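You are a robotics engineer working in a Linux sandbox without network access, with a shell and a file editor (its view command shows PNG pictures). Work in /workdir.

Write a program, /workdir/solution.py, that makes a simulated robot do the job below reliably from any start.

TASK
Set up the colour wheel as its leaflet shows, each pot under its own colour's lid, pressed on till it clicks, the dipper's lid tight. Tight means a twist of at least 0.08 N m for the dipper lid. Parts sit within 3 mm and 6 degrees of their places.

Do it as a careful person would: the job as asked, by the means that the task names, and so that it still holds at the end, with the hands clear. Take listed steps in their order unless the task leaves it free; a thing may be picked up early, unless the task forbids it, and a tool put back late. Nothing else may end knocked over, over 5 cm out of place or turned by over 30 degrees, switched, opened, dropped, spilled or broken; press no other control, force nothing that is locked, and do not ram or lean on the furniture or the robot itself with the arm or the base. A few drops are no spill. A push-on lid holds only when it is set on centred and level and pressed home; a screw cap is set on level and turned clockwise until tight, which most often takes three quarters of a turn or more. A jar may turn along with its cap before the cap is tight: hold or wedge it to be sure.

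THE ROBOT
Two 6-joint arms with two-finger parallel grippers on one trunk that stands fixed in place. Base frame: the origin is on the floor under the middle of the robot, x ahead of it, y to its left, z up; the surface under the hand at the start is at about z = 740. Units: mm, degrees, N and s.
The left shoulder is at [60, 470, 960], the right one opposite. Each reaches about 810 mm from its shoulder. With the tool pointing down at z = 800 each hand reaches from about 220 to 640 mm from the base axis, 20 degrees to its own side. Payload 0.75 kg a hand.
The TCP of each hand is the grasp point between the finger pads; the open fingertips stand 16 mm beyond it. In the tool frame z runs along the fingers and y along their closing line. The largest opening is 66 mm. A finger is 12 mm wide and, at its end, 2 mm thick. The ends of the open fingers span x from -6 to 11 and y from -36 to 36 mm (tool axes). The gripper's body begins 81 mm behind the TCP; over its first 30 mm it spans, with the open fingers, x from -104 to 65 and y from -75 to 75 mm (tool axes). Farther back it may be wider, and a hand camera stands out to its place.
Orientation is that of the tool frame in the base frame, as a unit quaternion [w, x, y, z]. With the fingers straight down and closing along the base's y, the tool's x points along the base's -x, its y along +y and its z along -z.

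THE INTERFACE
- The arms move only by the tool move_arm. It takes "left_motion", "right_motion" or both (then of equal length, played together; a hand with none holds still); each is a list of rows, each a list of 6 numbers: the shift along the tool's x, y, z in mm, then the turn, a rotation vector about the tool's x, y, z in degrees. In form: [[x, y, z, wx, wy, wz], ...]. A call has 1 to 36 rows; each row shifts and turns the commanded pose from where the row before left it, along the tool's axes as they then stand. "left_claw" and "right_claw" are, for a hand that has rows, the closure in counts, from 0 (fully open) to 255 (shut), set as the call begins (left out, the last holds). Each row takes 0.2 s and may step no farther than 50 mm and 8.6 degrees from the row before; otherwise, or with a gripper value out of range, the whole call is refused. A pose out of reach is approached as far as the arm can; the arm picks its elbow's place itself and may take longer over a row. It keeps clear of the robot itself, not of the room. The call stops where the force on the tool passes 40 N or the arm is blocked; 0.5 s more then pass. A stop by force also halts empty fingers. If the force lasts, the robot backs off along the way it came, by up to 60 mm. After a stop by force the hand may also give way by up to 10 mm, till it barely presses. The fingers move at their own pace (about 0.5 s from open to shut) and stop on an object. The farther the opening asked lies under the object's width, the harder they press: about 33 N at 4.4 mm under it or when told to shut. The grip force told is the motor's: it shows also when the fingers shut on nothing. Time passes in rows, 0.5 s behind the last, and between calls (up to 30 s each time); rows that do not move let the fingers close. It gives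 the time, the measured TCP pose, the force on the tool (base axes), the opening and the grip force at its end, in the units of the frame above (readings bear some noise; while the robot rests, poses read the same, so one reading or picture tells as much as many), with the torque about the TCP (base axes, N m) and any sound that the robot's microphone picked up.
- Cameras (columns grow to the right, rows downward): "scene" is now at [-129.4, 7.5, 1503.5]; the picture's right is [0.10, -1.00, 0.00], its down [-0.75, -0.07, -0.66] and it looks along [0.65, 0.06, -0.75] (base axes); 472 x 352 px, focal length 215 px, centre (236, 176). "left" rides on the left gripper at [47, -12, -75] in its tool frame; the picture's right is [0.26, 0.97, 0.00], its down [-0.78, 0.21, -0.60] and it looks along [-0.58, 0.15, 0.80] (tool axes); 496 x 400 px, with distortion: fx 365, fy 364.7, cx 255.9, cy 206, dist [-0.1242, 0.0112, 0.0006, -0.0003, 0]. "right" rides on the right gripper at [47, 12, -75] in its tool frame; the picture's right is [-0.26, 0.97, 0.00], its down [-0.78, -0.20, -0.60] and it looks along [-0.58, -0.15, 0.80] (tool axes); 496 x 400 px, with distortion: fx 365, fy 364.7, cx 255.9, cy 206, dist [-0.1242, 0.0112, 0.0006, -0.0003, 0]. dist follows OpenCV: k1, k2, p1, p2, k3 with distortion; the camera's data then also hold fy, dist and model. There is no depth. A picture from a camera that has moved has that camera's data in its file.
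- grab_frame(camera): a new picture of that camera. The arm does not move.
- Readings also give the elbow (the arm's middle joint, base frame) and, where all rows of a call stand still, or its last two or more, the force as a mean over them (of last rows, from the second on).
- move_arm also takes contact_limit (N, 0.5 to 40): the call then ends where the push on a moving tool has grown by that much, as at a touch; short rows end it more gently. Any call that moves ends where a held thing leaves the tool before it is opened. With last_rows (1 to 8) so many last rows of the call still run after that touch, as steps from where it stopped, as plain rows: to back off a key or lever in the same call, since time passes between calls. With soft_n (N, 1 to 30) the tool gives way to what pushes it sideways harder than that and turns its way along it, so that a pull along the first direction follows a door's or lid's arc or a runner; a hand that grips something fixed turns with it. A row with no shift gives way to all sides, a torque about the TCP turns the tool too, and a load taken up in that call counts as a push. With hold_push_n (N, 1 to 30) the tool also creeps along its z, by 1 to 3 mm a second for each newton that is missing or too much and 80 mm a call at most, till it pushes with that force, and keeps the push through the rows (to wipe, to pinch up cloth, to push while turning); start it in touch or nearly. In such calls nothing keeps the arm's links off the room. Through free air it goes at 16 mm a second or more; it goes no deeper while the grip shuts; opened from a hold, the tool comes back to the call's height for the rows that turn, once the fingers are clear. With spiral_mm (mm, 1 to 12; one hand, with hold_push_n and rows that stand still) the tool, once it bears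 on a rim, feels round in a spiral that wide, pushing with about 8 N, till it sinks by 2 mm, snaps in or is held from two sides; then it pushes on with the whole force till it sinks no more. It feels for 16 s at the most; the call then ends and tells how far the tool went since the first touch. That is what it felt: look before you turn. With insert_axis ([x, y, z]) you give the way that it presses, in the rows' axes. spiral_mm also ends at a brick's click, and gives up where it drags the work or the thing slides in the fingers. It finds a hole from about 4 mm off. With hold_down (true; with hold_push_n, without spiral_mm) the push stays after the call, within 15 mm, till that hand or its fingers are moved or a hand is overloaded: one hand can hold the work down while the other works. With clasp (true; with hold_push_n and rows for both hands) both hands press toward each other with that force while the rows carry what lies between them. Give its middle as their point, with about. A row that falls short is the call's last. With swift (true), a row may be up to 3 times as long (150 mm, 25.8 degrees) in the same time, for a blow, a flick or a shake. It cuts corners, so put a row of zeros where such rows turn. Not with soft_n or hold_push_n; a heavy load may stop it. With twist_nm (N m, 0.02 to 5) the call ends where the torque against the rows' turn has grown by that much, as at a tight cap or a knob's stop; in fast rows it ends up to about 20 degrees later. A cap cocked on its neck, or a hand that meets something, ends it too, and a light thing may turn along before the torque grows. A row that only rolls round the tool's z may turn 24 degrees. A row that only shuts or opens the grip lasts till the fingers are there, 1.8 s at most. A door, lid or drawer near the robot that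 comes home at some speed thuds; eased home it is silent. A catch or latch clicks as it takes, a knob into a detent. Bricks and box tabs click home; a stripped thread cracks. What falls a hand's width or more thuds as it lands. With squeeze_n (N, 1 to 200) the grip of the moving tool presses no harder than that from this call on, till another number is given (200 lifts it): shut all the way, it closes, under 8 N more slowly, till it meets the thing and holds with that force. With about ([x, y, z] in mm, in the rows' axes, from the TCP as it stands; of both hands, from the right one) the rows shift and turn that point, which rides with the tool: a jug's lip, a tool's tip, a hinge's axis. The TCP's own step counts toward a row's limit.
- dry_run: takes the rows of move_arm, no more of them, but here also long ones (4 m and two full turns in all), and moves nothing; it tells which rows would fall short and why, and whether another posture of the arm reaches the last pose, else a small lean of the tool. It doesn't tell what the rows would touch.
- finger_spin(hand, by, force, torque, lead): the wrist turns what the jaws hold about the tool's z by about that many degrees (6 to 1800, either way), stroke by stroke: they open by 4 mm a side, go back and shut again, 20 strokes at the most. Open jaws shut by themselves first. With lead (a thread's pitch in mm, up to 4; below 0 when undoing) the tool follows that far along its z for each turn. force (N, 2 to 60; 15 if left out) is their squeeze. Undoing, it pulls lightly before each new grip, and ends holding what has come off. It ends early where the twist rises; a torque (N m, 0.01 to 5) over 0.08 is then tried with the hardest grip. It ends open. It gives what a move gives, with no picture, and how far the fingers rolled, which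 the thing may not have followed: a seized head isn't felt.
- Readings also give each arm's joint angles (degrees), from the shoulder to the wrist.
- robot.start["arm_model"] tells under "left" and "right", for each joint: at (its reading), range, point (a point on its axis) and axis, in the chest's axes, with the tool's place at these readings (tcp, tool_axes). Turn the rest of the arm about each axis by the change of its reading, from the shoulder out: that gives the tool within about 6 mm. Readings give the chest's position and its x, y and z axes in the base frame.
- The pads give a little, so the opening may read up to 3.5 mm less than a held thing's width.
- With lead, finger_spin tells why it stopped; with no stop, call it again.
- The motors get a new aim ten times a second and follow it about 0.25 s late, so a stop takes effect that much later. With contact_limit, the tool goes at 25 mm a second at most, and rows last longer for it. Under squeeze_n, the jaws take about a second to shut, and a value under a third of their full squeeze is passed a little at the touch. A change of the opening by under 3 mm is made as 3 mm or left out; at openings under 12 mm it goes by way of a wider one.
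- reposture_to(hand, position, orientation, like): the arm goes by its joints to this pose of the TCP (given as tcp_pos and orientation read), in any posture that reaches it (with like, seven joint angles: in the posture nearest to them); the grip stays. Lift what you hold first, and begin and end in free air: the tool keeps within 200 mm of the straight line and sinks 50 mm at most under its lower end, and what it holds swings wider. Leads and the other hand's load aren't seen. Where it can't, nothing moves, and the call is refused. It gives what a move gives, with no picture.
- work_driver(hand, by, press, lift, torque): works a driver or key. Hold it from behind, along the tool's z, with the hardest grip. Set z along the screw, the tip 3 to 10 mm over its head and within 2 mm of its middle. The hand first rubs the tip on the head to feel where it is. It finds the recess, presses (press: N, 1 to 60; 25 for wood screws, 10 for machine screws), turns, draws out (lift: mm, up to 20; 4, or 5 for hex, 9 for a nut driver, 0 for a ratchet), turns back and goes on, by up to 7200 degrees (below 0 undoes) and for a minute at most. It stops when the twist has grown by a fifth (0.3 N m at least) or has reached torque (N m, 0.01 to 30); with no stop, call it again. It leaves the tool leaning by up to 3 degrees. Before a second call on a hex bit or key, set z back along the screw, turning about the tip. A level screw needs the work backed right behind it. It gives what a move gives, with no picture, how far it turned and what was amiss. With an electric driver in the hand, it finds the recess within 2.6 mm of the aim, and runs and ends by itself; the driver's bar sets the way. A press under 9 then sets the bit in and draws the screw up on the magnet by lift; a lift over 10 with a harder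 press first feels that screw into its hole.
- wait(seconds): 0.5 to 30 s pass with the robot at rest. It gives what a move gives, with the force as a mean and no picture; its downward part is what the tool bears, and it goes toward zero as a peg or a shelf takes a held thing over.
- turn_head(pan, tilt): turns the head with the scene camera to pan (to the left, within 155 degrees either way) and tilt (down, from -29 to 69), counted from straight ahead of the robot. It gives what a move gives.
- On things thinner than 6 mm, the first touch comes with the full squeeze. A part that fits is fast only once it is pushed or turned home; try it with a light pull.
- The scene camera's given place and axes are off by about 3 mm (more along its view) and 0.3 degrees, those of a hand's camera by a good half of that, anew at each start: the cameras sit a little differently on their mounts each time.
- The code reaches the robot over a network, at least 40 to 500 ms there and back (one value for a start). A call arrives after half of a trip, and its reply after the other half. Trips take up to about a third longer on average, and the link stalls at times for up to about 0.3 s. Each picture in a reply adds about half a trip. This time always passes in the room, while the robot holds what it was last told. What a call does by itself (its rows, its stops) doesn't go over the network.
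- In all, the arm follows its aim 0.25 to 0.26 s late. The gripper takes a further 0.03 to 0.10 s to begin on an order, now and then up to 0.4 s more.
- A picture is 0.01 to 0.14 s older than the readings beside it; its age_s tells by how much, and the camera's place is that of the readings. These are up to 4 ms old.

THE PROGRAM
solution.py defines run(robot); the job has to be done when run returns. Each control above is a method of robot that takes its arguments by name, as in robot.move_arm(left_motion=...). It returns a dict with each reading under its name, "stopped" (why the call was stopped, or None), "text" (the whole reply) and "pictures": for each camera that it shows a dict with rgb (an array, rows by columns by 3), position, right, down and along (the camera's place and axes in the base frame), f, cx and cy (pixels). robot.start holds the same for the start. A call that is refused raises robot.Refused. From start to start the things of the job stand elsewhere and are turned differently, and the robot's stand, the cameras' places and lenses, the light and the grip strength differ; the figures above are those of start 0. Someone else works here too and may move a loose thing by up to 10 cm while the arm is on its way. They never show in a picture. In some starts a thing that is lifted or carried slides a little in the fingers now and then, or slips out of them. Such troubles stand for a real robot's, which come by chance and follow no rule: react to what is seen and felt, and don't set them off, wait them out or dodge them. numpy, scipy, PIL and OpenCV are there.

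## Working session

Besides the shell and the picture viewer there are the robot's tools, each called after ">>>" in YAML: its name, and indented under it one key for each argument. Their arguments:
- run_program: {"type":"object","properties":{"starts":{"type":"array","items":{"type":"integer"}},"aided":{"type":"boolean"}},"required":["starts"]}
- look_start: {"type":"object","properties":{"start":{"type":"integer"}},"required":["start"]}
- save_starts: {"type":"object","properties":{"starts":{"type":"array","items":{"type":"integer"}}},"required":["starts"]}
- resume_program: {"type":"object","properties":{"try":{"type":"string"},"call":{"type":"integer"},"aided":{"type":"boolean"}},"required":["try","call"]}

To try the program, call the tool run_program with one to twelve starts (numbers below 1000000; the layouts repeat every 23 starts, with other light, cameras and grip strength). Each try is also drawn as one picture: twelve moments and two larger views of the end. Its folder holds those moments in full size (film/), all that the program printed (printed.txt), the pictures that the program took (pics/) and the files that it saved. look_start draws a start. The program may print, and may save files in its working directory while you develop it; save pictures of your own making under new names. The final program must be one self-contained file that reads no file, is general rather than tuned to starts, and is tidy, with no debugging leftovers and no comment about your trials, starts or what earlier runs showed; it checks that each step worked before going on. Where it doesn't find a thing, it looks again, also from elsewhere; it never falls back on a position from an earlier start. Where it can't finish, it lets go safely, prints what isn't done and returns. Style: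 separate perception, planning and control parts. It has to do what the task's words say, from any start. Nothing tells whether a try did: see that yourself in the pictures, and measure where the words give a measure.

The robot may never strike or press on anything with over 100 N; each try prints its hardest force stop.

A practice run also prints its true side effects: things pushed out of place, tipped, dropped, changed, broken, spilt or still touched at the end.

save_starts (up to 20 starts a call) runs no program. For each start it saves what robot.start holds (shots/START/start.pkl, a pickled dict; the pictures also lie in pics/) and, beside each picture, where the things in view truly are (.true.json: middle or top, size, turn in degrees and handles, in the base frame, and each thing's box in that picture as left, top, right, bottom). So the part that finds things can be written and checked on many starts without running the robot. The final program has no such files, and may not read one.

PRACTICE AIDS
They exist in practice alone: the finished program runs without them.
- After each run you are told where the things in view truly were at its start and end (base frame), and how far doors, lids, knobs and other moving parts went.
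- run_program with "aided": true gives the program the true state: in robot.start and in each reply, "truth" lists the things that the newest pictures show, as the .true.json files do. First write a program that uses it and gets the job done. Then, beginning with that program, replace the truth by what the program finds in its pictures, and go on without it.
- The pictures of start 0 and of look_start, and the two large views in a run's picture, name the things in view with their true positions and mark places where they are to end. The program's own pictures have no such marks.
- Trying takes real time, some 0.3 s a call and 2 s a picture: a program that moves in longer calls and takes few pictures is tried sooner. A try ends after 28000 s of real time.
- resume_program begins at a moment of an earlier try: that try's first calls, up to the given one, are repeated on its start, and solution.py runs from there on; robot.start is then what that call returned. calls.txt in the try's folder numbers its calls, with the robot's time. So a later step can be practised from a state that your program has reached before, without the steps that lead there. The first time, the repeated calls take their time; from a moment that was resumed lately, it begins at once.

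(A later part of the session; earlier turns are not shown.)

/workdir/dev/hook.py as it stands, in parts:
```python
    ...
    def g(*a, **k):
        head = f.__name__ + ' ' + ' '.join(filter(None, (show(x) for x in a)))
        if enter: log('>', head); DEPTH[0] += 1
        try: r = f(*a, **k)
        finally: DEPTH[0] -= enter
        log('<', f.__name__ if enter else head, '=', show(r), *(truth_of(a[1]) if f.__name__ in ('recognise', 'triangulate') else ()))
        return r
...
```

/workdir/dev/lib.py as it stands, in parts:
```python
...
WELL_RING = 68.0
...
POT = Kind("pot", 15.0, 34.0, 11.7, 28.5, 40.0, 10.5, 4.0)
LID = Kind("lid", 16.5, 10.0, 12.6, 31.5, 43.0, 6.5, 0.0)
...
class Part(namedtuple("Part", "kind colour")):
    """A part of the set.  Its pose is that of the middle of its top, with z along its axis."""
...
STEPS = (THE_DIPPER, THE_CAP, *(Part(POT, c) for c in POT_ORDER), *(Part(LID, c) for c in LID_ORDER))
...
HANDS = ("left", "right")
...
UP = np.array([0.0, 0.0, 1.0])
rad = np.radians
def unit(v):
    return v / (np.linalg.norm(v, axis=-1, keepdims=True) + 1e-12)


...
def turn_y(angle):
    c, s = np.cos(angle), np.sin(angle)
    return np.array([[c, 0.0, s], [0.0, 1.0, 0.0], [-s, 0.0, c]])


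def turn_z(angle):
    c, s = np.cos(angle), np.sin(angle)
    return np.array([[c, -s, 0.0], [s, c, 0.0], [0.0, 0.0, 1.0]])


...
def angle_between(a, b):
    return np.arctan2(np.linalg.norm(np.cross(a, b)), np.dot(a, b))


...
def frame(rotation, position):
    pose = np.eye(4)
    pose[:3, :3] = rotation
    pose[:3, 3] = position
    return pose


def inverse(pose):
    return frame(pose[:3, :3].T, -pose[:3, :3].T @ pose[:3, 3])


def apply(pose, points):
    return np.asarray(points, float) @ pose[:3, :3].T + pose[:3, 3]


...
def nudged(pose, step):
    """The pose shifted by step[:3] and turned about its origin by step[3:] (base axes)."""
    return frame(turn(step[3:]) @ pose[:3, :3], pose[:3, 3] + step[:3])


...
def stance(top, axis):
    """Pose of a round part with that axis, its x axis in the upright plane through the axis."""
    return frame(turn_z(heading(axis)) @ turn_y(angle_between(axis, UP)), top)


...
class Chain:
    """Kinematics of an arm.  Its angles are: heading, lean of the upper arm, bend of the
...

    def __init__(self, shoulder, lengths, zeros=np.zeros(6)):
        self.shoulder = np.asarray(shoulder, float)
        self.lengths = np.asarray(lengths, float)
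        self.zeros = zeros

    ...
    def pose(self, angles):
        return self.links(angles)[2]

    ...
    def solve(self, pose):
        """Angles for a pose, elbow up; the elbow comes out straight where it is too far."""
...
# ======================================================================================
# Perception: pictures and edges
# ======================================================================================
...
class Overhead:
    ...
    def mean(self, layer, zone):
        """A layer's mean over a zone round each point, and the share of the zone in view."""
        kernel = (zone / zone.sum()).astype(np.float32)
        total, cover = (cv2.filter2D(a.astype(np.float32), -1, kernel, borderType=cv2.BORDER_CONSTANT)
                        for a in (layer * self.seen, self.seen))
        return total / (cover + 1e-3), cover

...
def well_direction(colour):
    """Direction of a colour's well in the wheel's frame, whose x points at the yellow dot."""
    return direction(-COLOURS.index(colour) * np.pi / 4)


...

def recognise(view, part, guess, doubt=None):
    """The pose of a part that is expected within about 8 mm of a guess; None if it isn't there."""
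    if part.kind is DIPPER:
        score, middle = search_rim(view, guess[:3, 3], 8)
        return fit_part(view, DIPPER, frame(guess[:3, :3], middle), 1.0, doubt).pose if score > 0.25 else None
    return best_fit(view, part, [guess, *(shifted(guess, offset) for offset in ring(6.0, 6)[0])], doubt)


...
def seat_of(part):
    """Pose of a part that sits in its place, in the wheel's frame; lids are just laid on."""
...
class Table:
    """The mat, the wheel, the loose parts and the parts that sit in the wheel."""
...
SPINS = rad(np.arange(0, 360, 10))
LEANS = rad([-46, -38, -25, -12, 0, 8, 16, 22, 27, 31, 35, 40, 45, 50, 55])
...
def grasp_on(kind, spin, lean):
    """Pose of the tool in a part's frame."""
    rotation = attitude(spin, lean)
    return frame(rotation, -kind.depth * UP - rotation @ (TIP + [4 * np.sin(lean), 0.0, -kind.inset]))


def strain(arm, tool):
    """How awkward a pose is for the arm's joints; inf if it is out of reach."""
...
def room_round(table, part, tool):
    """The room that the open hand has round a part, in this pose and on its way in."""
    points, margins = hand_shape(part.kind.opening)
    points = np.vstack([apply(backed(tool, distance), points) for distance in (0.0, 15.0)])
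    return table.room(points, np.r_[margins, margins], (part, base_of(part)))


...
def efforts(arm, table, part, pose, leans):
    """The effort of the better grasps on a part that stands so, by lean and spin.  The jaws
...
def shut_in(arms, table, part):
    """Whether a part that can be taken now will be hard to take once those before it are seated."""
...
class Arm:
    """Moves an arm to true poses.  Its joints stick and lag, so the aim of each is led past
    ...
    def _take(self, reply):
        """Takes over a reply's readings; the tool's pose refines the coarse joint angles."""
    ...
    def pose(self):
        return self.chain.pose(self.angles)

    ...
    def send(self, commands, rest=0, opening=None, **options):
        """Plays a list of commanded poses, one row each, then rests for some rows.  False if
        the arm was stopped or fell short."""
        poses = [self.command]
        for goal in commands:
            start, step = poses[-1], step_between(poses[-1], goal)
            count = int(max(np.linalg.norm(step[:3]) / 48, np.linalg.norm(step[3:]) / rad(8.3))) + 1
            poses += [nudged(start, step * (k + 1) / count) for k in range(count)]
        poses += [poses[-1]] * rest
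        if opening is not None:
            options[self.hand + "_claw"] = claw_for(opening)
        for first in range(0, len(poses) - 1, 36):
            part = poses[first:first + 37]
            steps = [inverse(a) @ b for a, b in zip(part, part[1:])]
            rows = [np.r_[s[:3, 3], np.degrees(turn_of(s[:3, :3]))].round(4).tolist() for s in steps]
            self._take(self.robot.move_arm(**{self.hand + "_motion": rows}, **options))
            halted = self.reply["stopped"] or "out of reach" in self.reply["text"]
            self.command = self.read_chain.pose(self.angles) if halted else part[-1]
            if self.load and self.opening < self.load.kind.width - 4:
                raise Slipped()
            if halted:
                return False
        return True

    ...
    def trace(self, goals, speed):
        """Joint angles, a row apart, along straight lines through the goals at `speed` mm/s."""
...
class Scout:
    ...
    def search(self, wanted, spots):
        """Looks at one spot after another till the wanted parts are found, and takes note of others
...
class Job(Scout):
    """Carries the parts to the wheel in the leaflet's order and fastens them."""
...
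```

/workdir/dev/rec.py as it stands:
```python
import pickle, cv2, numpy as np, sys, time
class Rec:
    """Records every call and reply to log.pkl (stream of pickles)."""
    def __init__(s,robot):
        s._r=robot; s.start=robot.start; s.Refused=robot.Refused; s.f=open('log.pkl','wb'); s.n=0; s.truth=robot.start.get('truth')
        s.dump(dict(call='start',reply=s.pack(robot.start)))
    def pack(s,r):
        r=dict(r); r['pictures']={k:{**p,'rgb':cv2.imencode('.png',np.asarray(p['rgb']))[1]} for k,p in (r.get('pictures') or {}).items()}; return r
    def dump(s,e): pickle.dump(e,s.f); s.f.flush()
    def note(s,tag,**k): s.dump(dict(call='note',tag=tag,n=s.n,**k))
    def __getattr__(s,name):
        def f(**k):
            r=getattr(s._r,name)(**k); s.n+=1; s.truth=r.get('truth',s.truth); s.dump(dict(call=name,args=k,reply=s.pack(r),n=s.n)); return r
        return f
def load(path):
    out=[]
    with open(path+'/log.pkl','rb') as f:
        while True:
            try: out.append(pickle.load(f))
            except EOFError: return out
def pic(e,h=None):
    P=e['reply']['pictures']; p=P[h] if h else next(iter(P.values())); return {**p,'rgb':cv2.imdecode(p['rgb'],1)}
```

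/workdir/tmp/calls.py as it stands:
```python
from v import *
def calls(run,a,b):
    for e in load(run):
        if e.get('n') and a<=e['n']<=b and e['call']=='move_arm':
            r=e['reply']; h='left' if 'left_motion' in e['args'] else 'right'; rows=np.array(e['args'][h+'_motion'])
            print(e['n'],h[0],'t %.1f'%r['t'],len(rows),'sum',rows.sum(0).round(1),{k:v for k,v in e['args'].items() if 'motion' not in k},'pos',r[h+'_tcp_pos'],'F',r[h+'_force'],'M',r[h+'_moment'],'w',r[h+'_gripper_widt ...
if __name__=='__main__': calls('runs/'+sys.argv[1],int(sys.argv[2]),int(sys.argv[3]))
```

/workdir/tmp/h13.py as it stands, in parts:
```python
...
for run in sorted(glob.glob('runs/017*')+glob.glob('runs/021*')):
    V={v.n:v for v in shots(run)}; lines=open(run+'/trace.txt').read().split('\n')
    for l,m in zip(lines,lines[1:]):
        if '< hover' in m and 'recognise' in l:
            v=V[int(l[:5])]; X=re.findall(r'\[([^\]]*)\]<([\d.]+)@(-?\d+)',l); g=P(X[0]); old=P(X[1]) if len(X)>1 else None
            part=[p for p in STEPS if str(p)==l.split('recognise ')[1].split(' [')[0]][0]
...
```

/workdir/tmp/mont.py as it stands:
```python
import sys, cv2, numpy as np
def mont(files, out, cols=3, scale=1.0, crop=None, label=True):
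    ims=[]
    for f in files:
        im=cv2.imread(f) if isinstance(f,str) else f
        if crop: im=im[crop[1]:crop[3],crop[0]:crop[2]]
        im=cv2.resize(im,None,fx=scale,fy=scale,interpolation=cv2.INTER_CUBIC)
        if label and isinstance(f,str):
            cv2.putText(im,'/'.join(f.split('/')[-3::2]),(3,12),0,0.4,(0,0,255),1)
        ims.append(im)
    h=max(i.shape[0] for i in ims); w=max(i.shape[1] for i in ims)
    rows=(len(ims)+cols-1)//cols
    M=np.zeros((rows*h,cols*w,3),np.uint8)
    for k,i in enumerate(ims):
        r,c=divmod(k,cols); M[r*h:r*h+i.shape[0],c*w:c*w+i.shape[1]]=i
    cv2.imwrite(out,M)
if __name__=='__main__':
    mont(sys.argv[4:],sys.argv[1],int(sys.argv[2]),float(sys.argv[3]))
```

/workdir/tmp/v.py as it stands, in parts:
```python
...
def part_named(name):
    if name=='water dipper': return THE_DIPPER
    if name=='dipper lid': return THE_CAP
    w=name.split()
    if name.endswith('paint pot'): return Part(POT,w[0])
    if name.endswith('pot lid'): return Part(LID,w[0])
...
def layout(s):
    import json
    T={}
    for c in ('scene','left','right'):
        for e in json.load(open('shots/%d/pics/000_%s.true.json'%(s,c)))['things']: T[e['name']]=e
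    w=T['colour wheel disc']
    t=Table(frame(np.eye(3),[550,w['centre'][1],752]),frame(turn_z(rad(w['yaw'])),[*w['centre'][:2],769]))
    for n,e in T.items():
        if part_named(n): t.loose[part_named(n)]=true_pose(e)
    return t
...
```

```bash
cd /workdir && cat > tmp/k2.py <<'E'
from v import *
import re,glob,pickle
f=lambda t: np.array([float(x) for x in t.split()])
def poses(l): return [stance(f(g[0]),turn_z(rad(float(g[2])))@turn_y(rad(float(g[1])))@UP) for g in re.findall(r'\[([^\]]*)\]<([\d.]+)@(-?\d+)',l)]
out=[]
for run in sorted(glob.glob('runs/021_*')+glob.glob('runs/025_*')):
    L=load(run); R={e['n']:e for e in L if e['call'] not in('note','start')}
    st=dict(L[0]['reply']); st['pictures']={k:pic(L[0],k) for k in st['pictures']}
    class P: start=st
    arms={h:Arm(P,h) for h in HANDS}
    states=[e for e in L if e['call']=='note' and e['tag']=='state']
    T=open(run+'/trace.txt').read().split('\n')
    for i,l in enumerate(T):
        if '< lower' not in l or not re.search(r'@-?\d+ [\d.]+ = ',l): continue
        n1=int(l[:5]); short=float(l.split('= ')[1])
        j=max(k for k in range(i) if '< hover' in T[k]); n0=int(T[j][:5]); hand='left' if 'hover L' in T[j] else 'right'
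        name=T[j-1].split('recognise ')[1].split(' [')[0]; part=[p for p in STEPS if str(p)==name][0]
        if part.kind not in (POT,LID): continue
        S=[s for s in states if s['n']<=n0][-1]; a=arms[hand]; sv=S['state']['arms'][HANDS.index(hand)]
        c=sv['chain']; a.chain=Chain(c['shoulder'],c['lengths'],c['zeros']); a.mount=sv['mount']
        wheel=S['state']['wheel']
        k0=max(k for k in range(i) if '> carry' in T[k])
        for k in range(k0,i):
            m=re.search(r'wheel True \[([^\]]*)\] (\S+)',T[k])
            if m: wheel=nudged(wheel,np.r_[f(m[1]),0,0,rad(float(m[2]))])
        if '= None' in T[j-1]: continue
        held=poses(T[j-1])[-1]
        seat=wheel@seat_of(part)
        if part.kind is LID:
            b=[x for x in T[j:i] if 'recognise' in x and ' pot ' in x]
            if not b or '= None' in b[-1]: continue
            seat=poses(b[-1])[-1]
        rec=dict(run=run,part=str(part),kind=part.kind.name,hand=hand,n0=n0,n1=n1,short=short,seat=seat,wheel=wheel,held=held,est=[],true=[],tilt=[],ttilt=[],tool=[],angles=[],true_seat=[])
        a._take(R[n0-1]['reply']); p0=a.pose; rec['eye']=(p0@a.mount)[:3,3]
        for n in range(n0-1,n1+1):
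            if R[n]['call']=='move_arm': a._take(R[n]['reply'])
            tr={e['name']:e for e in R[n]['reply']['truth']}
            e=[e for e in tr.values() if part_named(e['name'])==part]
            w=tr.get('colour wheel disc'); b=[x for x in tr.values() if part_named(x['name'])==Part(POT,part.colour)]
            if not e or not w or not b: continue
            now=a.pose@inverse(p0)@held
            ts=np.array(b[0]['centre']) if part.kind is LID else apply(frame(turn_z(rad(w['yaw'])),w['centre']),WELL_RING*well_direction(part.colour))
            rec['est'].append(apply(now,-part.kind.height/2*UP)); rec['true'].append(e[0]['centre']); rec['tilt'].append(now[:3,2]); rec['ttilt'].append(e[0]['tilt']); rec['tool'].append(a.pose); rec['angles'].append(a.angles); rec['true_seat'].append(ts)
        if len(rec['est'])==n1-n0+2: out.append(rec)
    print(run,len(out),flush=True)
pickle.dump(out,open('tmp/seatings.pkl','wb'))
E
python3 tmp/k2.py | tail -3
```

```text
runs/025_start4 224
runs/025_start5 238
runs/025_start9 254
```

```bash
cd /workdir && cat > tmp/k3.py <<'E'
from v import *
import pickle
D=pickle.load(open('tmp/seatings.pkl','rb'))
for kind in ('pot','lid'):
  for hand in HANDS:
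    rows=[]
    for r in D:
        if r['kind']!=kind or r['hand']!=hand: continue
        est,true,ts=np.array(r['est']),np.array(r['true']),np.array(r['true_seat'])
        t=r['tool'][0]; fw=unit(np.cross(t[:3,1],UP)); fw*=np.sign(fw@(r['seat'][:3,3]-r['eye'])); lat=np.cross(UP,fw); B=np.array([fw,lat,UP])
        e0=(true[:2].mean(0)-ts[:2].mean(0))-(est[0]-r['seat'][:3,3])   # perception
        h=(POT if kind=='pot' else LID).height
        # calls still above the entry
        z=est[:,2]-h/2-(769 if kind=='pot' else 791)
        k=[i for i in range(2,len(est)) if z[i]>0.5]
        if not k: continue
        d=(true[k]-true[:2].mean(0))-(est[k]-est[0])
        rows.append(np.r_[(B@e0)[:2],B@d.mean(0),(B@(e0+d.mean(0)))[:2],np.degrees(angle_between(r['tilt'][0],UP)),r['ttilt'][0],r['short']])
    rows=np.array(rows)
    print(kind,hand,len(rows),'cols: percF percL | kinF kinL kinZ | totF totL | est tilt, true tilt, short'); print(' mean',rows.mean(0)); print(' std ',rows.std(0))
    bad=rows[:,-1]>(6 if kind=='pot' else 3.4); print(rows[bad].round(1))
E
python3 tmp/k3.py
```

```text
pot left 86 cols: percF percL | kinF kinL kinZ | totF totL | est tilt, true tilt, short
 mean [-17.01 -13.1   -0.03  -0.     0.09 -17.04 -13.11   0.82   0.7    4.49]
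 std  [64.3  68.32  0.33  0.4   0.35 64.3  68.25  1.07  1.29  4.27]
[[-95.1   7.8  -0.4  -0.1  -0.1 -95.4   7.7   0.3   0.    7.9]
 [-39.8 -87.6  -0.5   0.2  -0.3 -40.3 -87.3   0.9   0.    6.8]
 [ 62.  -74.6   0.1   0.    0.2  62.1 -74.5   0.4   1.    8.9]
 [-73.5 -62.3  -0.1   0.3   0.2 -73.6 -62.1   1.    1.    7.9]
 [-61.6 -74.4   0.    0.3   0.4 -61.6 -74.2   0.8   0.    8.7]
 [ 50.3 -83.9  -0.1   0.2   0.1  50.2 -83.7   1.2   1.   11.9]
 [ 49.1 -83.3  -0.3  -0.1  -0.1  48.8 -83.4   3.8   5.   11.1]
 [ 47.5 -83.4   0.2   0.4  -0.4  47.7 -83.    0.8   1.    8.2]
 [ 88.7  38.7  -0.4   0.5  -0.2  88.4  39.2   0.9   1.    7.2]
 [-64.   72.9   0.1  -0.2   0.4 -63.9  72.7   0.7   1.    7.3]
 [-61.2 -74.3  -0.3  -0.1   0.2 -61.5 -74.4   0.5   0.    9.2]
 [ 41.1 -87.4   0.2   0.8  -0.4  41.3 -86.6   1.1   1.   10. ]
 [-72.2  62.7   0.    0.3   0.3 -72.2  63.    0.3   1.    8.3]
 [-47.6 -83.4  -0.3   0.1  -0.2 -47.9 -83.3   0.3   0.    9.6]
 [  7.4 -95.6   0.4  -0.2  -0.3   7.8 -95.8   0.3   0.    7.2]
 [ 49.4 -83.6   0.6   1.   -0.5  50.  -82.6   1.1   0.    9.4]
 [ 93.8  23.9  -0.2  -0.2  -0.1  93.6  23.6   0.7   1.   10. ]
 [ 50.6  82.1  -0.1  -0.4  -0.1  50.5  81.7   0.4   1.    8.8]
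 [ 25.   92.6  -0.2  -0.3   0.3  24.7  92.3   0.7   0.    7.9]
 [-83.9 -47.9   0.1   0.2   0.4 -83.9 -47.7   0.6   0.    9.4]
 [ 64.3 -73.3  -0.5  -0.    0.6  63.8 -73.3   0.5   0.    9.4]
 [-38.6 -88.6   0.3   0.6   0.2 -38.3 -88.    0.4   0.    6.9]
 [ 50.4 -82.8   0.3   0.3  -0.4  50.7 -82.5   1.    1.   11.7]
 [-72.7  62.7  -0.3  -1.2   0.  -73.   61.5   0.2   0.    8.1]
 [-93.   22.6   0.3  -0.1   0.6 -92.7  22.5   0.3   1.    9.2]
 [ 61.6 -74.4   0.2   0.3  -0.5  61.9 -74.1   0.7   0.    7.6]
 [-61.  -74.4   0.1  -0.4  -0.  -60.9 -74.7   0.4   0.    9. ]
 [ 25.5 -93.3   0.4  -0.2   0.2  25.8 -93.5   0.3   0.    8.2]
 [ 47.9 -84.5   0.5  -0.1   0.2  48.4 -84.6   1.6   1.    8.7]
 [ 93.1  24.8   0.3  -0.1   0.3  93.4  24.7   0.5   1.    9.3]
 [ 28.3  91.8  -0.2  -0.6   0.1  28.1  91.1   1.2   0.    7.2]
 [ 11.4  94.7  -0.3   0.1   0.4  11.1  94.8   5.6   6.    9.9]
 [-71.4  62.1  -0.1  -0.3   0.3 -71.5  61.8   0.3   0.    9. ]
 [-71.2  62.   -0.2  -0.2   0.3 -71.4  61.7   1.2   2.   10.5]
 [-95.1  -8.8  -0.6  -0.1  -0.1 -95.7  -8.8   0.3   0.    8.7]
 [-72.7  61.9  -0.5  -0.1  -0.6 -73.2  61.8   0.1   1.    7.8]
 [-95.2   7.    0.1   0.4  -0.1 -95.1   7.4   0.6   1.    9.4]
 [-95.7   7.3   0.2   0.1   0.1 -95.4   7.4   0.5   0.    9.2]
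 [-83.4 -47.8   0.   -0.6   0.7 -83.4 -48.4   0.5   0.    8. ]
 [-96.2   8.2   0.6   0.   -0.  -95.6   8.2   0.4   0.    7.9]]
pot right 61 cols: percF percL | kinF kinL kinZ | totF totL | est tilt, true tilt, short
 mean [ 21.18 -26.08  -0.04   0.02   0.02  21.14 -26.06   0.89   0.59   3.98]
 std  [63.94 64.    0.35  0.35  0.57 63.98 63.97  0.5   0.55  4.51]
[[-24.1 -93.4   0.3   0.6  -0.3 -23.7 -92.8   1.2   0.    9.2]
 [ 90.   40.1  -0.3  -0.2  -0.4  89.6  39.9   2.5   1.    8.6]
 [-87.  -40.4   0.3  -0.1  -0.1 -86.7 -40.5   1.7   2.    7.6]
 [ 63.3 -73.9   0.2  -0.2   0.4  63.5 -74.    0.5   1.   12.5]
 [ 24.9 -92.8   0.1   0.   -0.   25.  -92.8   1.9   1.    9. ]
 [ 96.2  -0.2   0.3  -0.4   0.1  96.5  -0.6   1.5   1.    7.9]
 [ 93.5  23.3   0.2   0.4   0.7  93.7  23.7   0.9   1.    7.8]
 [-89.   34.9  -0.6  -0.4   0.6 -89.5  34.5   0.5   0.    8.4]
 [  8.2 -95.8  -1.   -0.1   0.4   7.2 -95.9   1.2   1.    6.8]
 [ 93.7  24.5  -0.2  -0.1  -0.4  93.5  24.4   0.9   0.    8.7]
 [ 50.8  83.2   0.4   0.2   0.1  51.2  83.4   0.8   0.    7.1]
 [-86.8 -41.5  -0.2   0.4   0.6 -87.1 -41.1   1.5   1.    7.5]
 [ 23.9 -93.4   0.3  -0.4   0.3  24.2 -93.8   0.7   0.    6.8]
 [ 25.4 -93.2  -0.3   0.6   0.4  25.1 -92.6   1.1   0.    9.5]
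 [ 32.8  91.9   0.    0.   -0.1  32.9  91.9   0.6   1.    7.9]
 [  9.8  96.9  -0.3   0.2   0.4   9.6  97.1   0.5   2.    7.5]
 [ 10.2 -95.3   0.3  -0.3   0.1  10.6 -95.6   0.7   1.    8.7]
 [ 63.4 -74.    0.1   0.   -0.1  63.5 -73.9   0.9   1.    8.5]
 [ 75.5 -61.7   0.4   0.1  -0.4  76.  -61.6   0.5   1.   11.7]
 [-25.4 -93.6  -0.    0.1  -0.5 -25.4 -93.5   0.9   0.    9.7]
 [ 64.6 -74.7  -0.2   0.7  -0.4  64.3 -74.    0.5   1.    9.9]
 [ 89.7  39.7  -0.2  -0.2   0.   89.5  39.5   0.4   0.   10.9]
 [-26.3 -92.6  -0.4   0.2  -0.5 -26.7 -92.3   0.4   0.    6.9]
 [ 61.5 -74.7   0.2   0.3   0.2  61.7 -74.4   0.5   0.    8.7]
 [ 94.7  24.7   0.   -0.3   0.1  94.7  24.4   0.7   1.    8.5]
 [ 25.1 -91.9   0.4  -0.5   0.5  25.4 -92.4   0.7   0.    6.5]
 [ 25.5 -93.2   0.4   0.   -0.2  25.9 -93.2   1.    0.    9.7]
 [ 94.   24.3  -0.5  -0.3  -0.6  93.5  24.    1.    1.   11.1]]
lid left 11 cols: percF percL | kinF kinL kinZ | totF totL | est tilt, true tilt, short
 mean [ 0.55  0.07  0.01 -0.06 -0.08  0.56  0.01  0.43  0.82  2.51]
 std  [0.6  0.36 0.22 0.22 0.46 0.54 0.46 0.29 1.4  1.18]
[[ 0.2 -0.1 -0.1  0.1 -0.2  0.1  0.1  0.5  1.   5.5]
 [ 0.4  0.4  0.3  0.  -0.3  0.7  0.4  0.5  1.   3.7]]
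lid right 94 cols: percF percL | kinF kinL kinZ | totF totL | est tilt, true tilt, short
 mean [ 0.53  0.02 -0.1  -0.01 -0.    0.43  0.01  0.71  0.79  2.32]
 std  [0.45 0.43 0.33 0.4  0.33 0.44 0.41 0.38 0.52 1.47]
[[ 0.7  0.1 -0.4  0.2  0.2  0.3  0.3  1.1  1.   4.6]
 [ 1.2  0.3 -0.4  0.4  0.   0.8  0.6  1.2  1.   5.1]
 [ 0.9 -0.5  0.2  0.6  0.7  1.1  0.1  0.5  0.   3.4]
 [ 1.  -0.2  0.1  0.7 -0.   1.1  0.5  0.5  1.   3.6]
 [ 0.6 -0.1 -0.2 -0.4  0.   0.4 -0.4  0.6  0.   4.9]
 [-0.  -0.1  0.4  0.1  0.6  0.3  0.   1.3  1.   4.1]
 [ 1.  -0.4 -0.2  0.  -0.   0.7 -0.3  1.6  2.   4.7]
 [-0.3  0.   0.3  0.4 -0.6 -0.   0.4  0.9  0.   4. ]
 [ 0.8  1.1 -0.1 -0.6 -0.6  0.7  0.5  0.2  1.   5. ]
 [ 1.1  0.3  0.1 -0.1 -0.2  1.2  0.3  1.   1.   3.9]
 [ 0.4  0.3 -0.3 -0.5 -0.5  0.1 -0.2  0.7  1.   5.9]
 [ 1.  -0.1 -0.5 -0.1 -0.1  0.5 -0.2  1.3  2.   4.5]
 [ 0.3  1.  -0.1 -0.2 -0.5  0.1  0.8  0.4  1.   3.8]
 [-0.4  0.1  0.6 -0.1  0.3  0.2  0.   0.5  1.   5.9]
 [ 0.3 -0.7  0.1  0.7  0.   0.3 -0.1  1.   2.   5.4]
 [-0.6  0.6  0.1  0.2 -0.4 -0.5  0.8  0.6  0.   4.3]
 [ 0.5 -0.5  0.1  0.2 -0.   0.6 -0.4  0.3  1.   4.5]
 [ 0.4  0.1 -0.3  0.2 -0.2  0.1  0.3  0.5  0.   3.9]
 [ 0.1 -0.6 -0.2  0.2 -0.1 -0.1 -0.4  0.5  0.   4.5]
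 [ 0.3 -0.9 -0.3  0.2  0.3 -0.  -0.7  0.7  1.   5.2]
 [ 0.4  0.  -0.1 -0.3  0.3  0.2 -0.3  1.1  1.   3.8]
 [ 1.3 -0.5 -0.3  0.2  0.   1.  -0.3  0.3  1.   4.9]
 [ 0.7 -0.7 -0.3  0.3 -0.2  0.4 -0.3  1.1  1.   4.1]
 [ 0.9  0.3 -0.1 -0.2 -0.4  0.8  0.1  0.9  1.   5.6]]
```

```bash
cd /workdir && sed -i "s/turn_z(rad(w\['yaw'\]))/turn_z(rad(w['yaw']+90))/" tmp/k2.py && python3 tmp/k2.py | tail -1 && cat > tmp/k4.py <<'E'
from v import *
import pickle
D=pickle.load(open('tmp/seatings.pkl','rb'))
kind=sys.argv[1]; lim=float(sys.argv[2]); c=0; P=[]
for r in D:
    if r['kind']!=kind: continue
    est,true,ts=np.array(r['est']),np.array(r['true']),np.array(r['true_seat'])
    t=r['tool'][0]; fw=unit(np.cross(t[:3,1],UP)); fw*=np.sign(fw@(r['seat'][:3,3]-r['eye'])); lat=np.cross(UP,fw); B=np.array([fw,lat,UP])
    h=(POT if kind=='pot' else LID).height
    z=est[:,2]-h/2-(769 if kind=='pot' else 791)
    k=[i for i in range(len(est)) if z[i]>0.5]
    perc=B@((true[k]-ts[k]-est[k]).mean(0)+r['seat'][:3,3]); P.append(perc[:2])
    if r['short']>lim and c<int(sys.argv[3]):
        c+=1
        print(r['run'][5:],r['part'][:6],r['hand'][0],r['n0'],'perc',perc[:2].round(1),'|',' '.join('%.1f,%.1f,z%.1f'%(*(B@(e-r['seat'][:3,3]))[:2],zz) for e,zz in zip(est[2:],z[2:])))
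print(np.mean(P,0),np.std(P,0))
E
python3 tmp/k4.py pot 6 28; python3 tmp/k4.py lid 3.4 16
```

```text
runs/025_start9 254
021_start0 teal p l 337 perc [ 0.5 -0.1] | 0.9,-1.8,z3.6 -1.7,1.6,z0.5 -1.1,-0.6,z1.1 -0.7,0.7,z1.4 -0.2,-0.6,z1.8 2.6,0.1,z2.2 -0.8,1.7,z-1.4 2.9,1.0,z3.4 0.0,0.2,z-1.3 2.1,0.4,z-2.5
021_start0 purple l 395 perc [ 0.2 -0.1] | 1.4,-0.4,z3.1 -0.9,-1.2,z1.8 0.5,-1.5,z4.5 0.2,0.3,z2.4 0.7,-0.4,z-3.4 -0.8,0.4,z-3.6 -0.7,0.6,z-3.4 -0.7,0.6,z-3.2 0.8,-0.2,z-4.7
021_start13 pink p l 291 perc [ 0.7 -0.5] | -2.0,1.2,z0.8 0.1,0.5,z2.2 0.0,-0.1,z0.9 0.1,-1.2,z-0.0 0.5,1.0,z-0.3 -0.6,0.0,z-0.6 1.3,-0.7,z-2.2
021_start13 red po r 370 perc [ 1.5 -0.2] | -0.3,0.7,z1.2 -0.1,0.9,z1.9 -0.6,0.2,z3.1 -0.5,-0.4,z-0.6 0.5,-0.2,z-1.1 0.1,0.3,z-1.0 1.7,-0.0,z-1.1
021_start13 yellow r 449 perc [ 2.4 -0.3] | -0.6,-0.9,z-0.3 1.2,1.2,z4.5 -0.6,0.7,z0.9 1.2,1.9,z3.9 0.7,-0.4,z3.7 -0.3,0.8,z-0.8 -0.4,0.6,z-1.1 -0.4,0.6,z-1.1 -0.4,0.6,z-1.2 3.2,0.8,z-0.0
021_start13 blue p l 614 perc [ 0.6 -1. ] | 0.9,-0.3,z3.0 -1.8,-0.1,z0.4 0.5,-0.0,z3.2 1.1,0.4,z-0.5 0.3,0.2,z-1.4 1.0,0.4,z-3.3
021_start20 red po r 263 perc [ 0.7 -0.7] | 1.4,0.3,z2.8 0.7,-0.2,z1.5 -0.3,-1.8,z-0.9 0.7,0.1,z-0.8 0.0,-0.6,z-2.0 0.3,-0.4,z-1.6 -0.4,-0.6,z-3.6
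021_start20 blue p l 479 perc [ 0.8 -1.1] | -2.9,1.1,z-1.0 0.0,1.6,z0.6 -0.1,1.4,z0.9 -0.8,-0.3,z2.4 1.2,0.0,z1.4 -1.4,0.9,z-2.3 -0.7,-0.2,z-1.7 0.1,-0.9,z-0.1 1.8,-0.1,z-1.9
021_start21 pink p l 313 perc [ 2.4 -0.2] | 2.3,-0.1,z3.9 -0.6,1.1,z-0.1 0.4,-1.1,z1.3 2.1,2.0,z4.2 -0.9,2.7,z2.8 -0.4,-0.4,z1.9 3.1,2.2,z1.1 2.1,2.4,z0.8 2.2,2.3,z0.8 2.2,2.2,z0.8 4.4,1.6,z0.9
021_start21 pink p l 337 perc [ 0.6 -0.3] | 0.9,-0.1,z3.8 0.5,-0.4,z2.6 1.2,1.8,z-0.3 -0.6,0.5,z-1.6 -0.5,-1.2,z-0.1 2.7,2.5,z0.6 5.8,1.4,z0.3
021_start21 pink p l 357 perc [-0.4  0.1] | 0.3,-0.2,z4.0 -0.1,0.9,z-2.9 1.1,-0.1,z0.3 -1.1,0.2,z-2.5 1.0,1.6,z-1.4 1.9,-0.1,z-2.7
021_start21 red po l 383 perc [ 0.8 -0.4] | -1.3,-0.3,z-1.0 -0.5,0.5,z-0.0 -1.3,-0.6,z1.1 -0.4,0.0,z2.5 1.5,0.3,z0.2 -0.2,3.1,z-0.1 0.1,0.9,z-1.1 -1.0,-0.1,z-1.8 0.9,1.6,z-1.3
021_start21 orange r 470 perc [ 1.8 -0.1] | -2.8,-0.5,z-0.5 -0.5,0.2,z1.3 1.7,-0.3,z3.1 1.0,-0.9,z0.9 0.7,-0.7,z0.9 0.7,-0.7,z0.9 3.3,0.0,z1.5
021_start22 red po r 270 perc [0.3 0.2] | -0.2,1.8,z0.5 -1.3,1.0,z1.4 -0.1,-0.0,z3.0 2.7,0.6,z1.2 1.0,-0.3,z-0.4 0.2,-1.0,z-1.5 -0.3,1.4,z-1.8 2.7,1.2,z-2.0
021_start22 orange r 321 perc [0.2 0.3] | -0.0,3.3,z4.2 -0.9,0.1,z1.2 1.2,1.1,z4.7 -0.1,0.4,z1.3 2.9,2.7,z1.3 -0.7,0.5,z-3.0 -0.2,1.0,z-2.5 1.0,1.1,z-3.5 1.5,0.6,z-3.2
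021_start22 yellow r 373 perc [ 0.4 -0.1] | 1.1,1.6,z2.0 0.2,-0.5,z3.5 2.3,1.6,z1.5 0.3,1.4,z-0.5 -1.3,0.6,z-2.9 -0.2,0.8,z-2.6 0.6,-0.4,z-3.3
021_start22 blue p r 498 perc [0.5 0.3] | -0.2,3.1,z3.1 -0.1,-0.3,z1.9 -0.4,1.0,z-0.1 0.1,2.0,z-0.2 -1.2,0.1,z-2.4 -0.3,1.1,z-2.3 0.7,0.4,z-2.7
021_start7 green  l 438 perc [-1.   0.1] | 1.5,-2.6,z2.9 -1.3,-1.2,z-0.3 0.8,0.8,z2.8 1.2,0.7,z5.5 -1.1,-0.4,z-2.4 0.2,-0.3,z-1.5 0.2,0.5,z-1.0 1.4,-0.1,z-2.9 0.2,-0.3,z-2.5 2.5,-0.7,z-1.4
021_start7 blue p l 492 perc [-0.  -0.3] | 1.2,0.3,z3.6 -1.5,0.2,z-0.4 0.3,1.1,z0.2 0.6,-1.0,z2.0 0.6,0.3,z3.7 -0.7,1.2,z-2.7 0.2,1.3,z-1.4 0.1,1.0,z-0.9 0.9,-0.3,z-1.3 2.2,-0.6,z-2.0
021_start7 purple l 524 perc [0.9 0.4] | 1.2,-0.1,z1.9 -1.5,0.4,z0.7 0.5,0.5,z3.0 -0.4,0.8,z-1.5 -0.8,0.9,z-1.4 -0.8,0.9,z-1.4 -0.7,0.9,z-1.2 1.4,1.2,z-0.9
021_start8 red po r 298 perc [0.4 0. ] | 1.9,0.8,z4.2 -3.0,0.8,z-0.1 0.4,0.1,z2.4 2.3,-0.5,z0.4 2.3,0.3,z0.4 0.4,0.4,z-0.0 0.6,-0.1,z-3.7
021_start8 yellow r 390 perc [0.4 0.5] | 0.9,1.4,z2.3 -2.0,0.2,z2.7 2.6,1.2,z3.9 -1.7,-0.2,z-1.4 1.4,0.6,z1.9 0.2,0.5,z2.4 1.2,1.7,z0.1 -1.3,-0.3,z-2.3 -0.5,-0.2,z-2.0 0.8,-0.0,z-2.3
021_start8 green  r 425 perc [1.1 1.1] | -0.4,-1.8,z2.0 0.3,0.1,z2.1 -0.2,1.4,z-0.2 1.3,0.4,z0.2 -1.8,-0.4,z-2.9 0.1,0.4,z-1.7 1.6,-0.4,z-1.4
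021_start8 purple r 529 perc [ 0.5 -1.3] | -0.7,2.9,z2.2 -1.8,-0.2,z1.8 0.6,0.5,z1.8 -2.0,-0.1,z2.4 1.1,0.6,z2.4 -0.3,-0.8,z2.3 -0.4,-0.7,z-2.8 -0.8,-0.4,z-2.7 -0.8,-0.4,z-2.2 -0.5,-0.6,z-2.0 0.4,0.5,z-3.7
025_start1 red po r 244 perc [ 0.1 -0.5] | 0.8,2.7,z3.0 -1.6,-0.3,z2.6 0.1,-0.4,z3.2 0.8,1.2,z-1.0 -1.5,0.2,z-1.9 1.2,0.3,z-1.1 -0.1,1.0,z-1.3 0.7,0.8,z-3.7
025_start1 green  l 344 perc [ 0.1 -0.6] | -0.9,5.9,z3.4 -1.4,-1.5,z-0.2 -1.6,1.7,z0.2 -0.2,-0.3,z2.0 0.3,1.8,z-1.3 -1.2,-0.4,z-1.5 -0.0,-0.3,z-0.2 2.0,-0.1,z-2.2
025_start1 blue p l 394 perc [ 0.7 -0.3] | 0.9,0.7,z1.2 -1.3,-0.7,z2.0 1.8,0.1,z3.2 1.3,0.4,z3.1 -1.1,-0.2,z0.9 1.4,0.3,z2.2 -0.6,0.1,z2.4 0.7,2.4,z-0.4 -0.6,-0.6,z-2.7 -0.0,1.0,z-0.8 1.4,0.0,z-0.5 2.3,-0.0,z-1.7
025_start1 purple l 425 perc [0.3 0.2] | 0.9,0.3,z2.8 -0.9,0.5,z5.1 -0.6,0.3,z-0.2 -0.0,0.3,z2.1 -0.4,0.7,z-5.0 -1.2,0.5,z-3.1 0.3,0.4,z-1.9 0.5,0.5,z-3.6
[ 0.5  -0.14] [0.8  0.49]
021_start0 yellow l 731 perc [0.2 0. ] | -0.9,-2.1,z2.6 -0.7,-0.3,z-1.0 -3.1,-0.8,z-2.2 1.9,0.2,z5.6 -0.6,0.4,z3.8 1.7,-3.1,z3.5 -1.0,-0.9,z2.0 -0.4,0.4,z-2.5 -0.4,0.2,z-1.2 2.2,-0.4,z-0.3
021_start13 blue l r 728 perc [0.4 0.2] | 1.4,0.1,z4.3 -1.2,-1.2,z0.6 1.6,0.0,z4.3 -2.2,-1.3,z0.4 -0.1,0.3,z1.1 0.3,-0.4,z-1.7 1.2,-0.2,z-1.2
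021_start13 yellow r 901 perc [1.  0.5] | -2.1,-1.2,z1.0 -1.6,-1.3,z2.4 -0.1,0.1,z3.6 0.4,0.0,z-0.1 0.9,-0.2,z-0.6
021_start22 blue l r 635 perc [ 1.  -0.1] | -0.1,-1.6,z1.9 -1.2,-0.1,z1.9 -0.5,0.1,z1.9 2.1,0.3,z0.3 -0.3,-0.9,z-0.9 0.6,-0.2,z-1.2 0.8,-0.2,z-1.3 1.1,-0.3,z-2.5
021_start22 pink l r 705 perc [1.1 0.2] | -1.5,0.7,z1.0 -0.9,-0.4,z1.7 0.1,-0.1,z0.5 0.4,0.5,z-1.1 -0.4,0.6,z-3.2 -0.5,0.6,z-2.5 -0.1,0.2,z-1.6 1.3,0.3,z-2.7
021_start7 red li r 790 perc [ 0.5 -0.3] | 2.7,-3.5,z5.3 0.3,-0.1,z4.0 1.3,-2.3,z0.0 1.3,-1.9,z-0.2 1.2,-1.5,z-0.1 1.1,-1.4,z0.1 1.8,-0.0,z-0.6
021_start7 orange r 831 perc [ 0.3 -0. ] | -0.6,-2.0,z4.6 -2.3,-0.6,z0.8 -1.5,0.5,z1.7 -1.4,0.6,z2.2 0.3,-0.5,z2.4 1.1,-1.1,z0.7 -1.7,0.6,z-3.7 -0.2,-0.7,z0.8 -1.4,-0.3,z1.1 0.7,-0.6,z-1.4
021_start7 yellow r 870 perc [ 0.8 -0.4] | -0.5,-0.7,z5.0 -0.8,-0.9,z2.5 -1.5,-0.9,z2.1 -1.8,-0.5,z1.6 -0.6,-0.7,z2.1 0.9,-0.0,z2.9 0.3,-0.0,z-0.0 0.5,0.2,z-1.2
021_start8 purple r 670 perc [-0.2  0.2] | 1.7,-1.8,z5.3 -0.1,-0.3,z3.4 1.3,-0.7,z-0.3 0.9,-0.4,z-0.6 0.6,0.2,z-0.6 1.6,-0.0,z-1.9
025_start1 purple r 575 perc [0.8 0.8] | 1.4,-0.2,z5.2 -0.6,-0.2,z2.0 -0.0,-0.2,z-0.5 1.1,-0.1,z-0.4
025_start1 red li r 633 perc [1.2 0.3] | 2.5,-2.3,z6.7 0.1,0.1,z4.3 -0.2,0.3,z2.2 0.8,0.8,z-0.3 0.2,-0.1,z-0.5 1.2,0.2,z-1.6
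025_start12 purple r 577 perc [0.3 0. ] | -0.9,0.5,z3.9 -0.8,-0.6,z0.8 -0.8,-0.4,z1.7 2.2,-0.3,z0.2 1.4,0.2,z0.2 1.0,0.2,z0.1 1.0,0.2,z0.1 2.3,-0.1,z-0.6
025_start12 yellow r 714 perc [ 0.7 -0.1] | -1.7,-0.4,z5.1 -1.2,1.5,z2.6 -0.3,0.5,z2.3 0.4,-0.2,z-0.5 0.7,0.2,z-1.6
025_start14 pink l r 753 perc [0.2 0.9] | 1.0,-1.6,z1.4 -0.4,-0.7,z3.7 0.0,0.2,z0.2 -0.5,0.7,z0.4 0.4,-0.2,z1.4 2.0,-0.4,z0.3 0.2,0.4,z-0.3 1.8,0.5,z-2.2
025_start15 blue l r 581 perc [-0.1  0. ] | -0.8,-0.4,z-1.1 -1.1,-1.3,z-0.9 1.8,-1.0,z7.1 0.2,-0.9,z-2.1 -1.8,-0.4,z-1.2 -0.3,-0.7,z-0.2 -0.1,0.1,z1.4 1.2,-1.2,z-0.7 -0.1,-0.4,z-0.3 1.5,1.0,z0.1
025_start15 orange r 720 perc [ 0.3 -0.2] | 0.6,-5.6,z2.1 -1.2,2.3,z3.7 0.3,-0.8,z2.7 0.1,-0.9,z2.6 -1.1,-1.4,z-3.4 -0.7,-0.5,z-0.6 -0.3,-0.2,z2.5 2.8,-0.4,z2.9 1.1,-1.2,z-0.1 1.1,-1.1,z-0.1 1.1,-1.0,z-0.2 2.8,-0.7,z-0.2
[0.48 0.02] [0.43 0.38]
```

```bash
cd /workdir && grep -n "plan\|orange" runs/025_start11/trace.txt | cut -c1-200 | head -20; awk '$1>=368 && $1<=400' runs/025_start14/trace.txt | cut -c1-220 | head -30; python3 tmp/calls.py 025_start14 374 384 | cut -c1-250
```

```text
26: 110    plan dipper [554.1 315.7 801.9]<0.1@-146 Move(4.0 L lean 27 goal None)
49: 134    plan dipper lid [ 641.4 -378.7  764.2]<0.8@155 Move(0.4 R lean 22 goal None)
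93: 209    plan pink pot [636.6 100.2 786. ]<0.0@143 Move(6.2 L lean 31 goal None)
116: 234    plan red pot [348.7 251.6 774. ]<0.0@113 Move(4.0 L lean 0 goal [352.1   3.5 774. ]<0.0@0)
131: 252    plan red pot [351.4   1.  774. ]<0.0@171 Move(0.0 R lean 16 goal None)
151: 283  > install orange pot
152: 283   > carry orange pot
153: 285    < recognise orange pot [662.  -16.2 786. ]<0.0@160 = [660.6 -15.3 786. ]<0.0@174 ([653.0, -22.0, 769.0], 0, -75.0)
154: 285    < locate orange pot = True
155: 285    plan orange pot [660.6 -15.3 786. ]<0.0@174 Move(inf None lean None goal None)
156: 285    > make_room orange pot
157: 285     plan orange pot [660.6 -15.3 786. ]<0.0@174 Move(inf None lean None goal None)
158: 285     plan orange pot [660.6 -15.3 786. ]<0.0@174 Move(inf None lean None goal None)
159: 285     plan orange pot [660.6 -15.3 786. ]<0.0@174 Move(inf None lean None goal None)
 369     < let_go L pot = None
 369    < seat = True
 369   < carry = L
 370   wheel True [ 0.3 -0.6 -0.1] 0.2
 370   < recognise orange pot [560.8  10.6 790.8]<0.1@-83 [3.  3.  3.  0.1 0.1 0. ] = [561.1  10.7 791.1]<0.5@-35 ([559.0, 10.0, 774.0], 0, 30.0)
 370   < inspect L orange pot = True
 370  < install = None
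 370  > install yellow pot
 370   > carry yellow pot
 372    < recognise yellow pot [335.4 235.8 755. ]<90.0@-178 = [335.8 235.4 754.9]<90.0@-178 ([349.0, 236.0, 755.0], 90, -88.0)
 372    < locate yellow pot = True
 372    plan yellow pot [335.8 235.4 754.9]<90.0@-178 Move(6.6 L lean -90 goal [557.1 261.3 767. ]<90.0@-120)
 375    < recognise yellow pot [335.8 235.4 754.9]<90.0@-178 = [334.7 235.3 754.9]<90.0@-178 ([349.0, 236.0, 755.0], 90, -88.0)
 377    < settle L [344.4 235.6 767.4]<180.0@-178 [ 3.2  0.  16.5] = [ 0.2 -0.6  0.4]
 378    < pick L yellow pot [-12.5   0.   -9.7]<90.0@-0 = True
 378    > set_down L [557.1 261.3 767. ]<90.0@-120
 380     !! left stopped in row 6 (left hand): the held thing left the tool; the commanded pose is now the measured one None [508.6 272.6 849.4] [2.6, -1.3, -0.6] [0.01, 0.06, -0.05] 0.0
 380     SLIP
 380   < carry = None
 380   > carry yellow pot
 382    < recognise yellow pot [501.8 266.  786. ]<0.0@-135 = None ([494.0, 291.0, 767.0], 90, 119.0)
 384    < recognise yellow pot [501.8 266.  786. ]<0.0@-135 = None ([494.0, 291.0, 767.0], 90, 119.0)
 386    < recognise yellow pot [501.8 266.  786. ]<0.0@-135 = None ([494.0, 291.0, 767.0], 90, 119.0)
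 388    < recognise yellow pot [501.8 266.  786. ]<0.0@-135 = [496.1 268.5 786. ]<0.0@159 ([494.0, 291.0, 767.0], 90, 119.0)
 388    < locate yellow pot = True
 388    plan yellow pot [496.1 268.5 786. ]<0.0@159 Move(1.8 L lean 22 goal None)
 391    < recognise yellow pot [496.1 268.5 786. ]<0.0@159 = None ([494.0, 291.0, 767.0], 90, 119.0)
 391    < pick L yellow pot [ 0.2 -0.2  2.8]<158.0@140 = False
 391   < carry = None
 391   > carry yellow pot
374 l t 534.6 4 sum [-0.8  0.6 23.9 -0.1  0.3  0.2] {} pos [342.9, 234.9, 820.9] F [0.6, 0.6, 1.8] M [0.03, 0.03, 0.01] w 39.5 0.1  
376 l t 536.9 8 sum [ 0.9  0.6 50.3 -0.6 -0.2 -0.4] {} pos [344.1, 236.2, 771.2] F [0.2, 0.2, 1.3] M [0.03, 0.04, -0.03] w 39.5 0.0  
377 l t 537.7 1 sum [ 0.2 -0.7 -0.4 -0.4  0.5  0.2] {} pos [341.9, 237.8, 769.5] F [-0.9, 2.1, 1.9] M [-0.07, -0.05, -0.06] w 39.5 0.0  
378 l t 539.3 4 sum [0. 0. 0. 0. 0. 0.] {'squeeze_n': 200.0, 'left_claw': 255} pos [341.6, 238.0, 769.5] F [-1.9, 1.2, 2.5] M [0.02, -0.05, 0.0] w 28.3 32.8  
379 l t 541.0 6 sum [ -1.2  -4.7 -95.3   1.5  -0.9   0.3] {} pos [340.6, 237.7, 854.7] F [0.8, 0.7, -2.2] M [-0.04, -0.02, -0.05] w 28.3 33.5  
380 l t 543.4 10 sum [-210.2  -68.     0.4    0.4    1.8  -57.6] {} pos [506.0, 272.2, 852.0] F [2.6, -1.3, -0.6] M [0.01, 0.06, -0.05] w 0.0 25.7 stopped in row 6 (left hand): the held thing left the tool; the commanded pose is now the measured one 
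381 l t 546.6 13 sum [  51.6   -7.9 -128.1  -10.9   14.    70.8] {'left_claw': 0} pos [480.3, 255.1, 988.0] F [-7.6, 4.1, -2.9] M [-0.06, -0.03, 0.03] w 66.1 0.1  
383 l t 548.5 4 sum [-20.4  65.6  -8.1   2.7  -4.   -7.2] {'left_claw': 0} pos [522.8, 304.9, 986.7] F [-7.9, 2.9, -2.2] M [0.02, -0.05, 0.03] w 66.1 0.1  
```

```bash
cd /workdir && cat > tmp/st.py <<'E'
from v import *
def state(run,call):
    L=load('runs/'+run); st=dict(L[0]['reply']); st['pictures']={k:pic(L[0],k) for k in st['pictures']}
    class P: start=st
    job=Job(P); S=[e for e in L if e['call']=='note' and e['tag']=='state' and e['n']<=call][-1]['state']
    for a,sv in zip(job.arms,S['arms']):
        c=sv['chain']; a.chain=Chain(c['shoulder'],c['lengths'],c['zeros']); a.mount=sv['mount']; a.angles=sv['angles']
    t=job.table=Table(S['mat'],S['wheel']); t.loose={STEPS[k]:v for k,v in S['loose'].items()}; t.seated={STEPS[k]:v for k,v in S['seated'].items()}
    return job
E
cat > tmp/k5.py <<'E'
from st import *
for call in (90,285):
    job=state('025_start11',call); t=job.table; part=Part(POT,'orange'); print(t.loose[part][:3,3],t.mat[:3,3],t.wheel[:3,3])
    for arm in job.arms:
        c=efforts(arm,t,part,t.loose[part],range(len(LEANS))); print(arm.hand,c.min(1))
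        for i in range(8,15):
            best=min((strain(arm,t.loose[part]@grasp_on(POT,s,LEANS[i])),np.degrees(s)) for s in SPINS)
            tool=t.loose[part]@grasp_on(POT,rad(best[1]),LEANS[i]); print('  ',np.degrees(LEANS[i]).round(),np.round(best,1),np.degrees(arm.chain.solve(tool)).round(1),round(room_round(t,part,tool),1))
    print(shut_in(job.arms,t,part))
print(np.degrees(arm.limits))
E
python3 tmp/k5.py
```

```text
[661.97 -16.18 786.01] [562.33 -35.04 752.02] [517.27 -34.69 769.06]
left [inf inf inf inf inf inf inf inf inf inf inf inf inf inf inf]
   27.0 [inf  0.] [-45.2  89.6   0.5  22.4  71.6 -44.6] 61.1
   31.0 [inf  0.] [-45.9  90.1   0.5  25.9  68.7 -46.7] 60.5
   35.0 [inf  0.] [-46.6  90.8   0.5  29.6  65.9 -49. ] 60.0
   40.0 [inf  0.] [-47.5  91.7   0.5  34.6  62.5 -52.3] 59.4
   45.0 [inf  0.] [-48.4  92.7   0.5  40.1  59.3 -56.1] 59.0
   50.0 [inf  0.] [-49.2  93.9   0.5  46.   56.5 -60.5] 58.8
   55.0 [inf  0.] [-49.9  95.2   0.5  52.5  54.  -65.4] 58.7
right [inf inf inf inf inf inf inf inf inf inf inf inf inf inf inf]
   27.0 [inf  0.] [ 43.6  89.2   1.1 -25.1  72.3  41.5] 61.1
   31.0 [inf  0.] [ 44.3  89.7   1.1 -28.5  69.2  43.5] 60.5
   35.0 [inf  0.] [ 45.1  90.4   1.1 -32.1  66.3  45.8] 60.0
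   40.0 [inf  0.] [ 45.9  91.3   1.1 -37.1  62.7  49.1] 59.4
   45.0 [inf  0.] [ 46.8  92.4   1.1 -42.6  59.3  53. ] 59.0
   50.0 [inf  0.] [ 47.6  93.6   1.1 -48.6  56.3  57.5] 58.8
   55.0 [inf  0.] [ 48.4  95.    1.1 -55.1  53.7  62.7] 58.7
False
[661.97 -16.18 786.01] [562.33 -35.04 752.02] [517.38 -35.75 769.  ]
left [inf inf inf inf inf inf inf inf inf inf inf inf inf inf inf]
   27.0 [inf  0.] [-45.2  89.6   0.5  22.4  71.6 -44.6] 28.3
   31.0 [inf  0.] [-45.9  90.1   0.5  25.9  68.7 -46.7] 23.2
   35.0 [inf  0.] [-46.6  90.8   0.5  29.6  65.9 -49. ] 17.4
   40.0 [inf  0.] [-47.5  91.7   0.5  34.6  62.5 -52.3] 10.9
   45.0 [inf  0.] [-48.4  92.7   0.5  40.1  59.3 -56.1] 3.0
   50.0 [inf  0.] [-49.2  93.9   0.5  46.   56.5 -60.5] -3.8
   55.0 [inf  0.] [-49.9  95.2   0.5  52.5  54.  -65.4] -3.8
right [inf inf inf inf inf inf inf inf inf inf inf inf inf inf inf]
   27.0 [inf  0.] [ 43.6  89.2   1.1 -25.1  72.3  41.5] 28.3
   31.0 [inf  0.] [ 44.3  89.7   1.1 -28.5  69.2  43.5] 23.2
   35.0 [inf  0.] [ 45.1  90.4   1.1 -32.1  66.3  45.8] 17.4
   40.0 [inf  0.] [ 45.9  91.3   1.1 -37.1  62.7  49.1] 10.9
   45.0 [inf  0.] [ 46.8  92.4   1.1 -42.6  59.3  53. ] 3.0
   50.0 [inf  0.] [ 47.6  93.6   1.1 -48.6  56.3  57.5] -3.8
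   55.0 [inf  0.] [ 48.4  95.    1.1 -55.1  53.7  62.7] -3.8
False
[[-174.99  175.01]
 [ -92.78   81.22]
 [  -9.22  166.78]
 [-175.04  174.96]
 [-105.03  125.97]
 [-174.95  175.05]]
```

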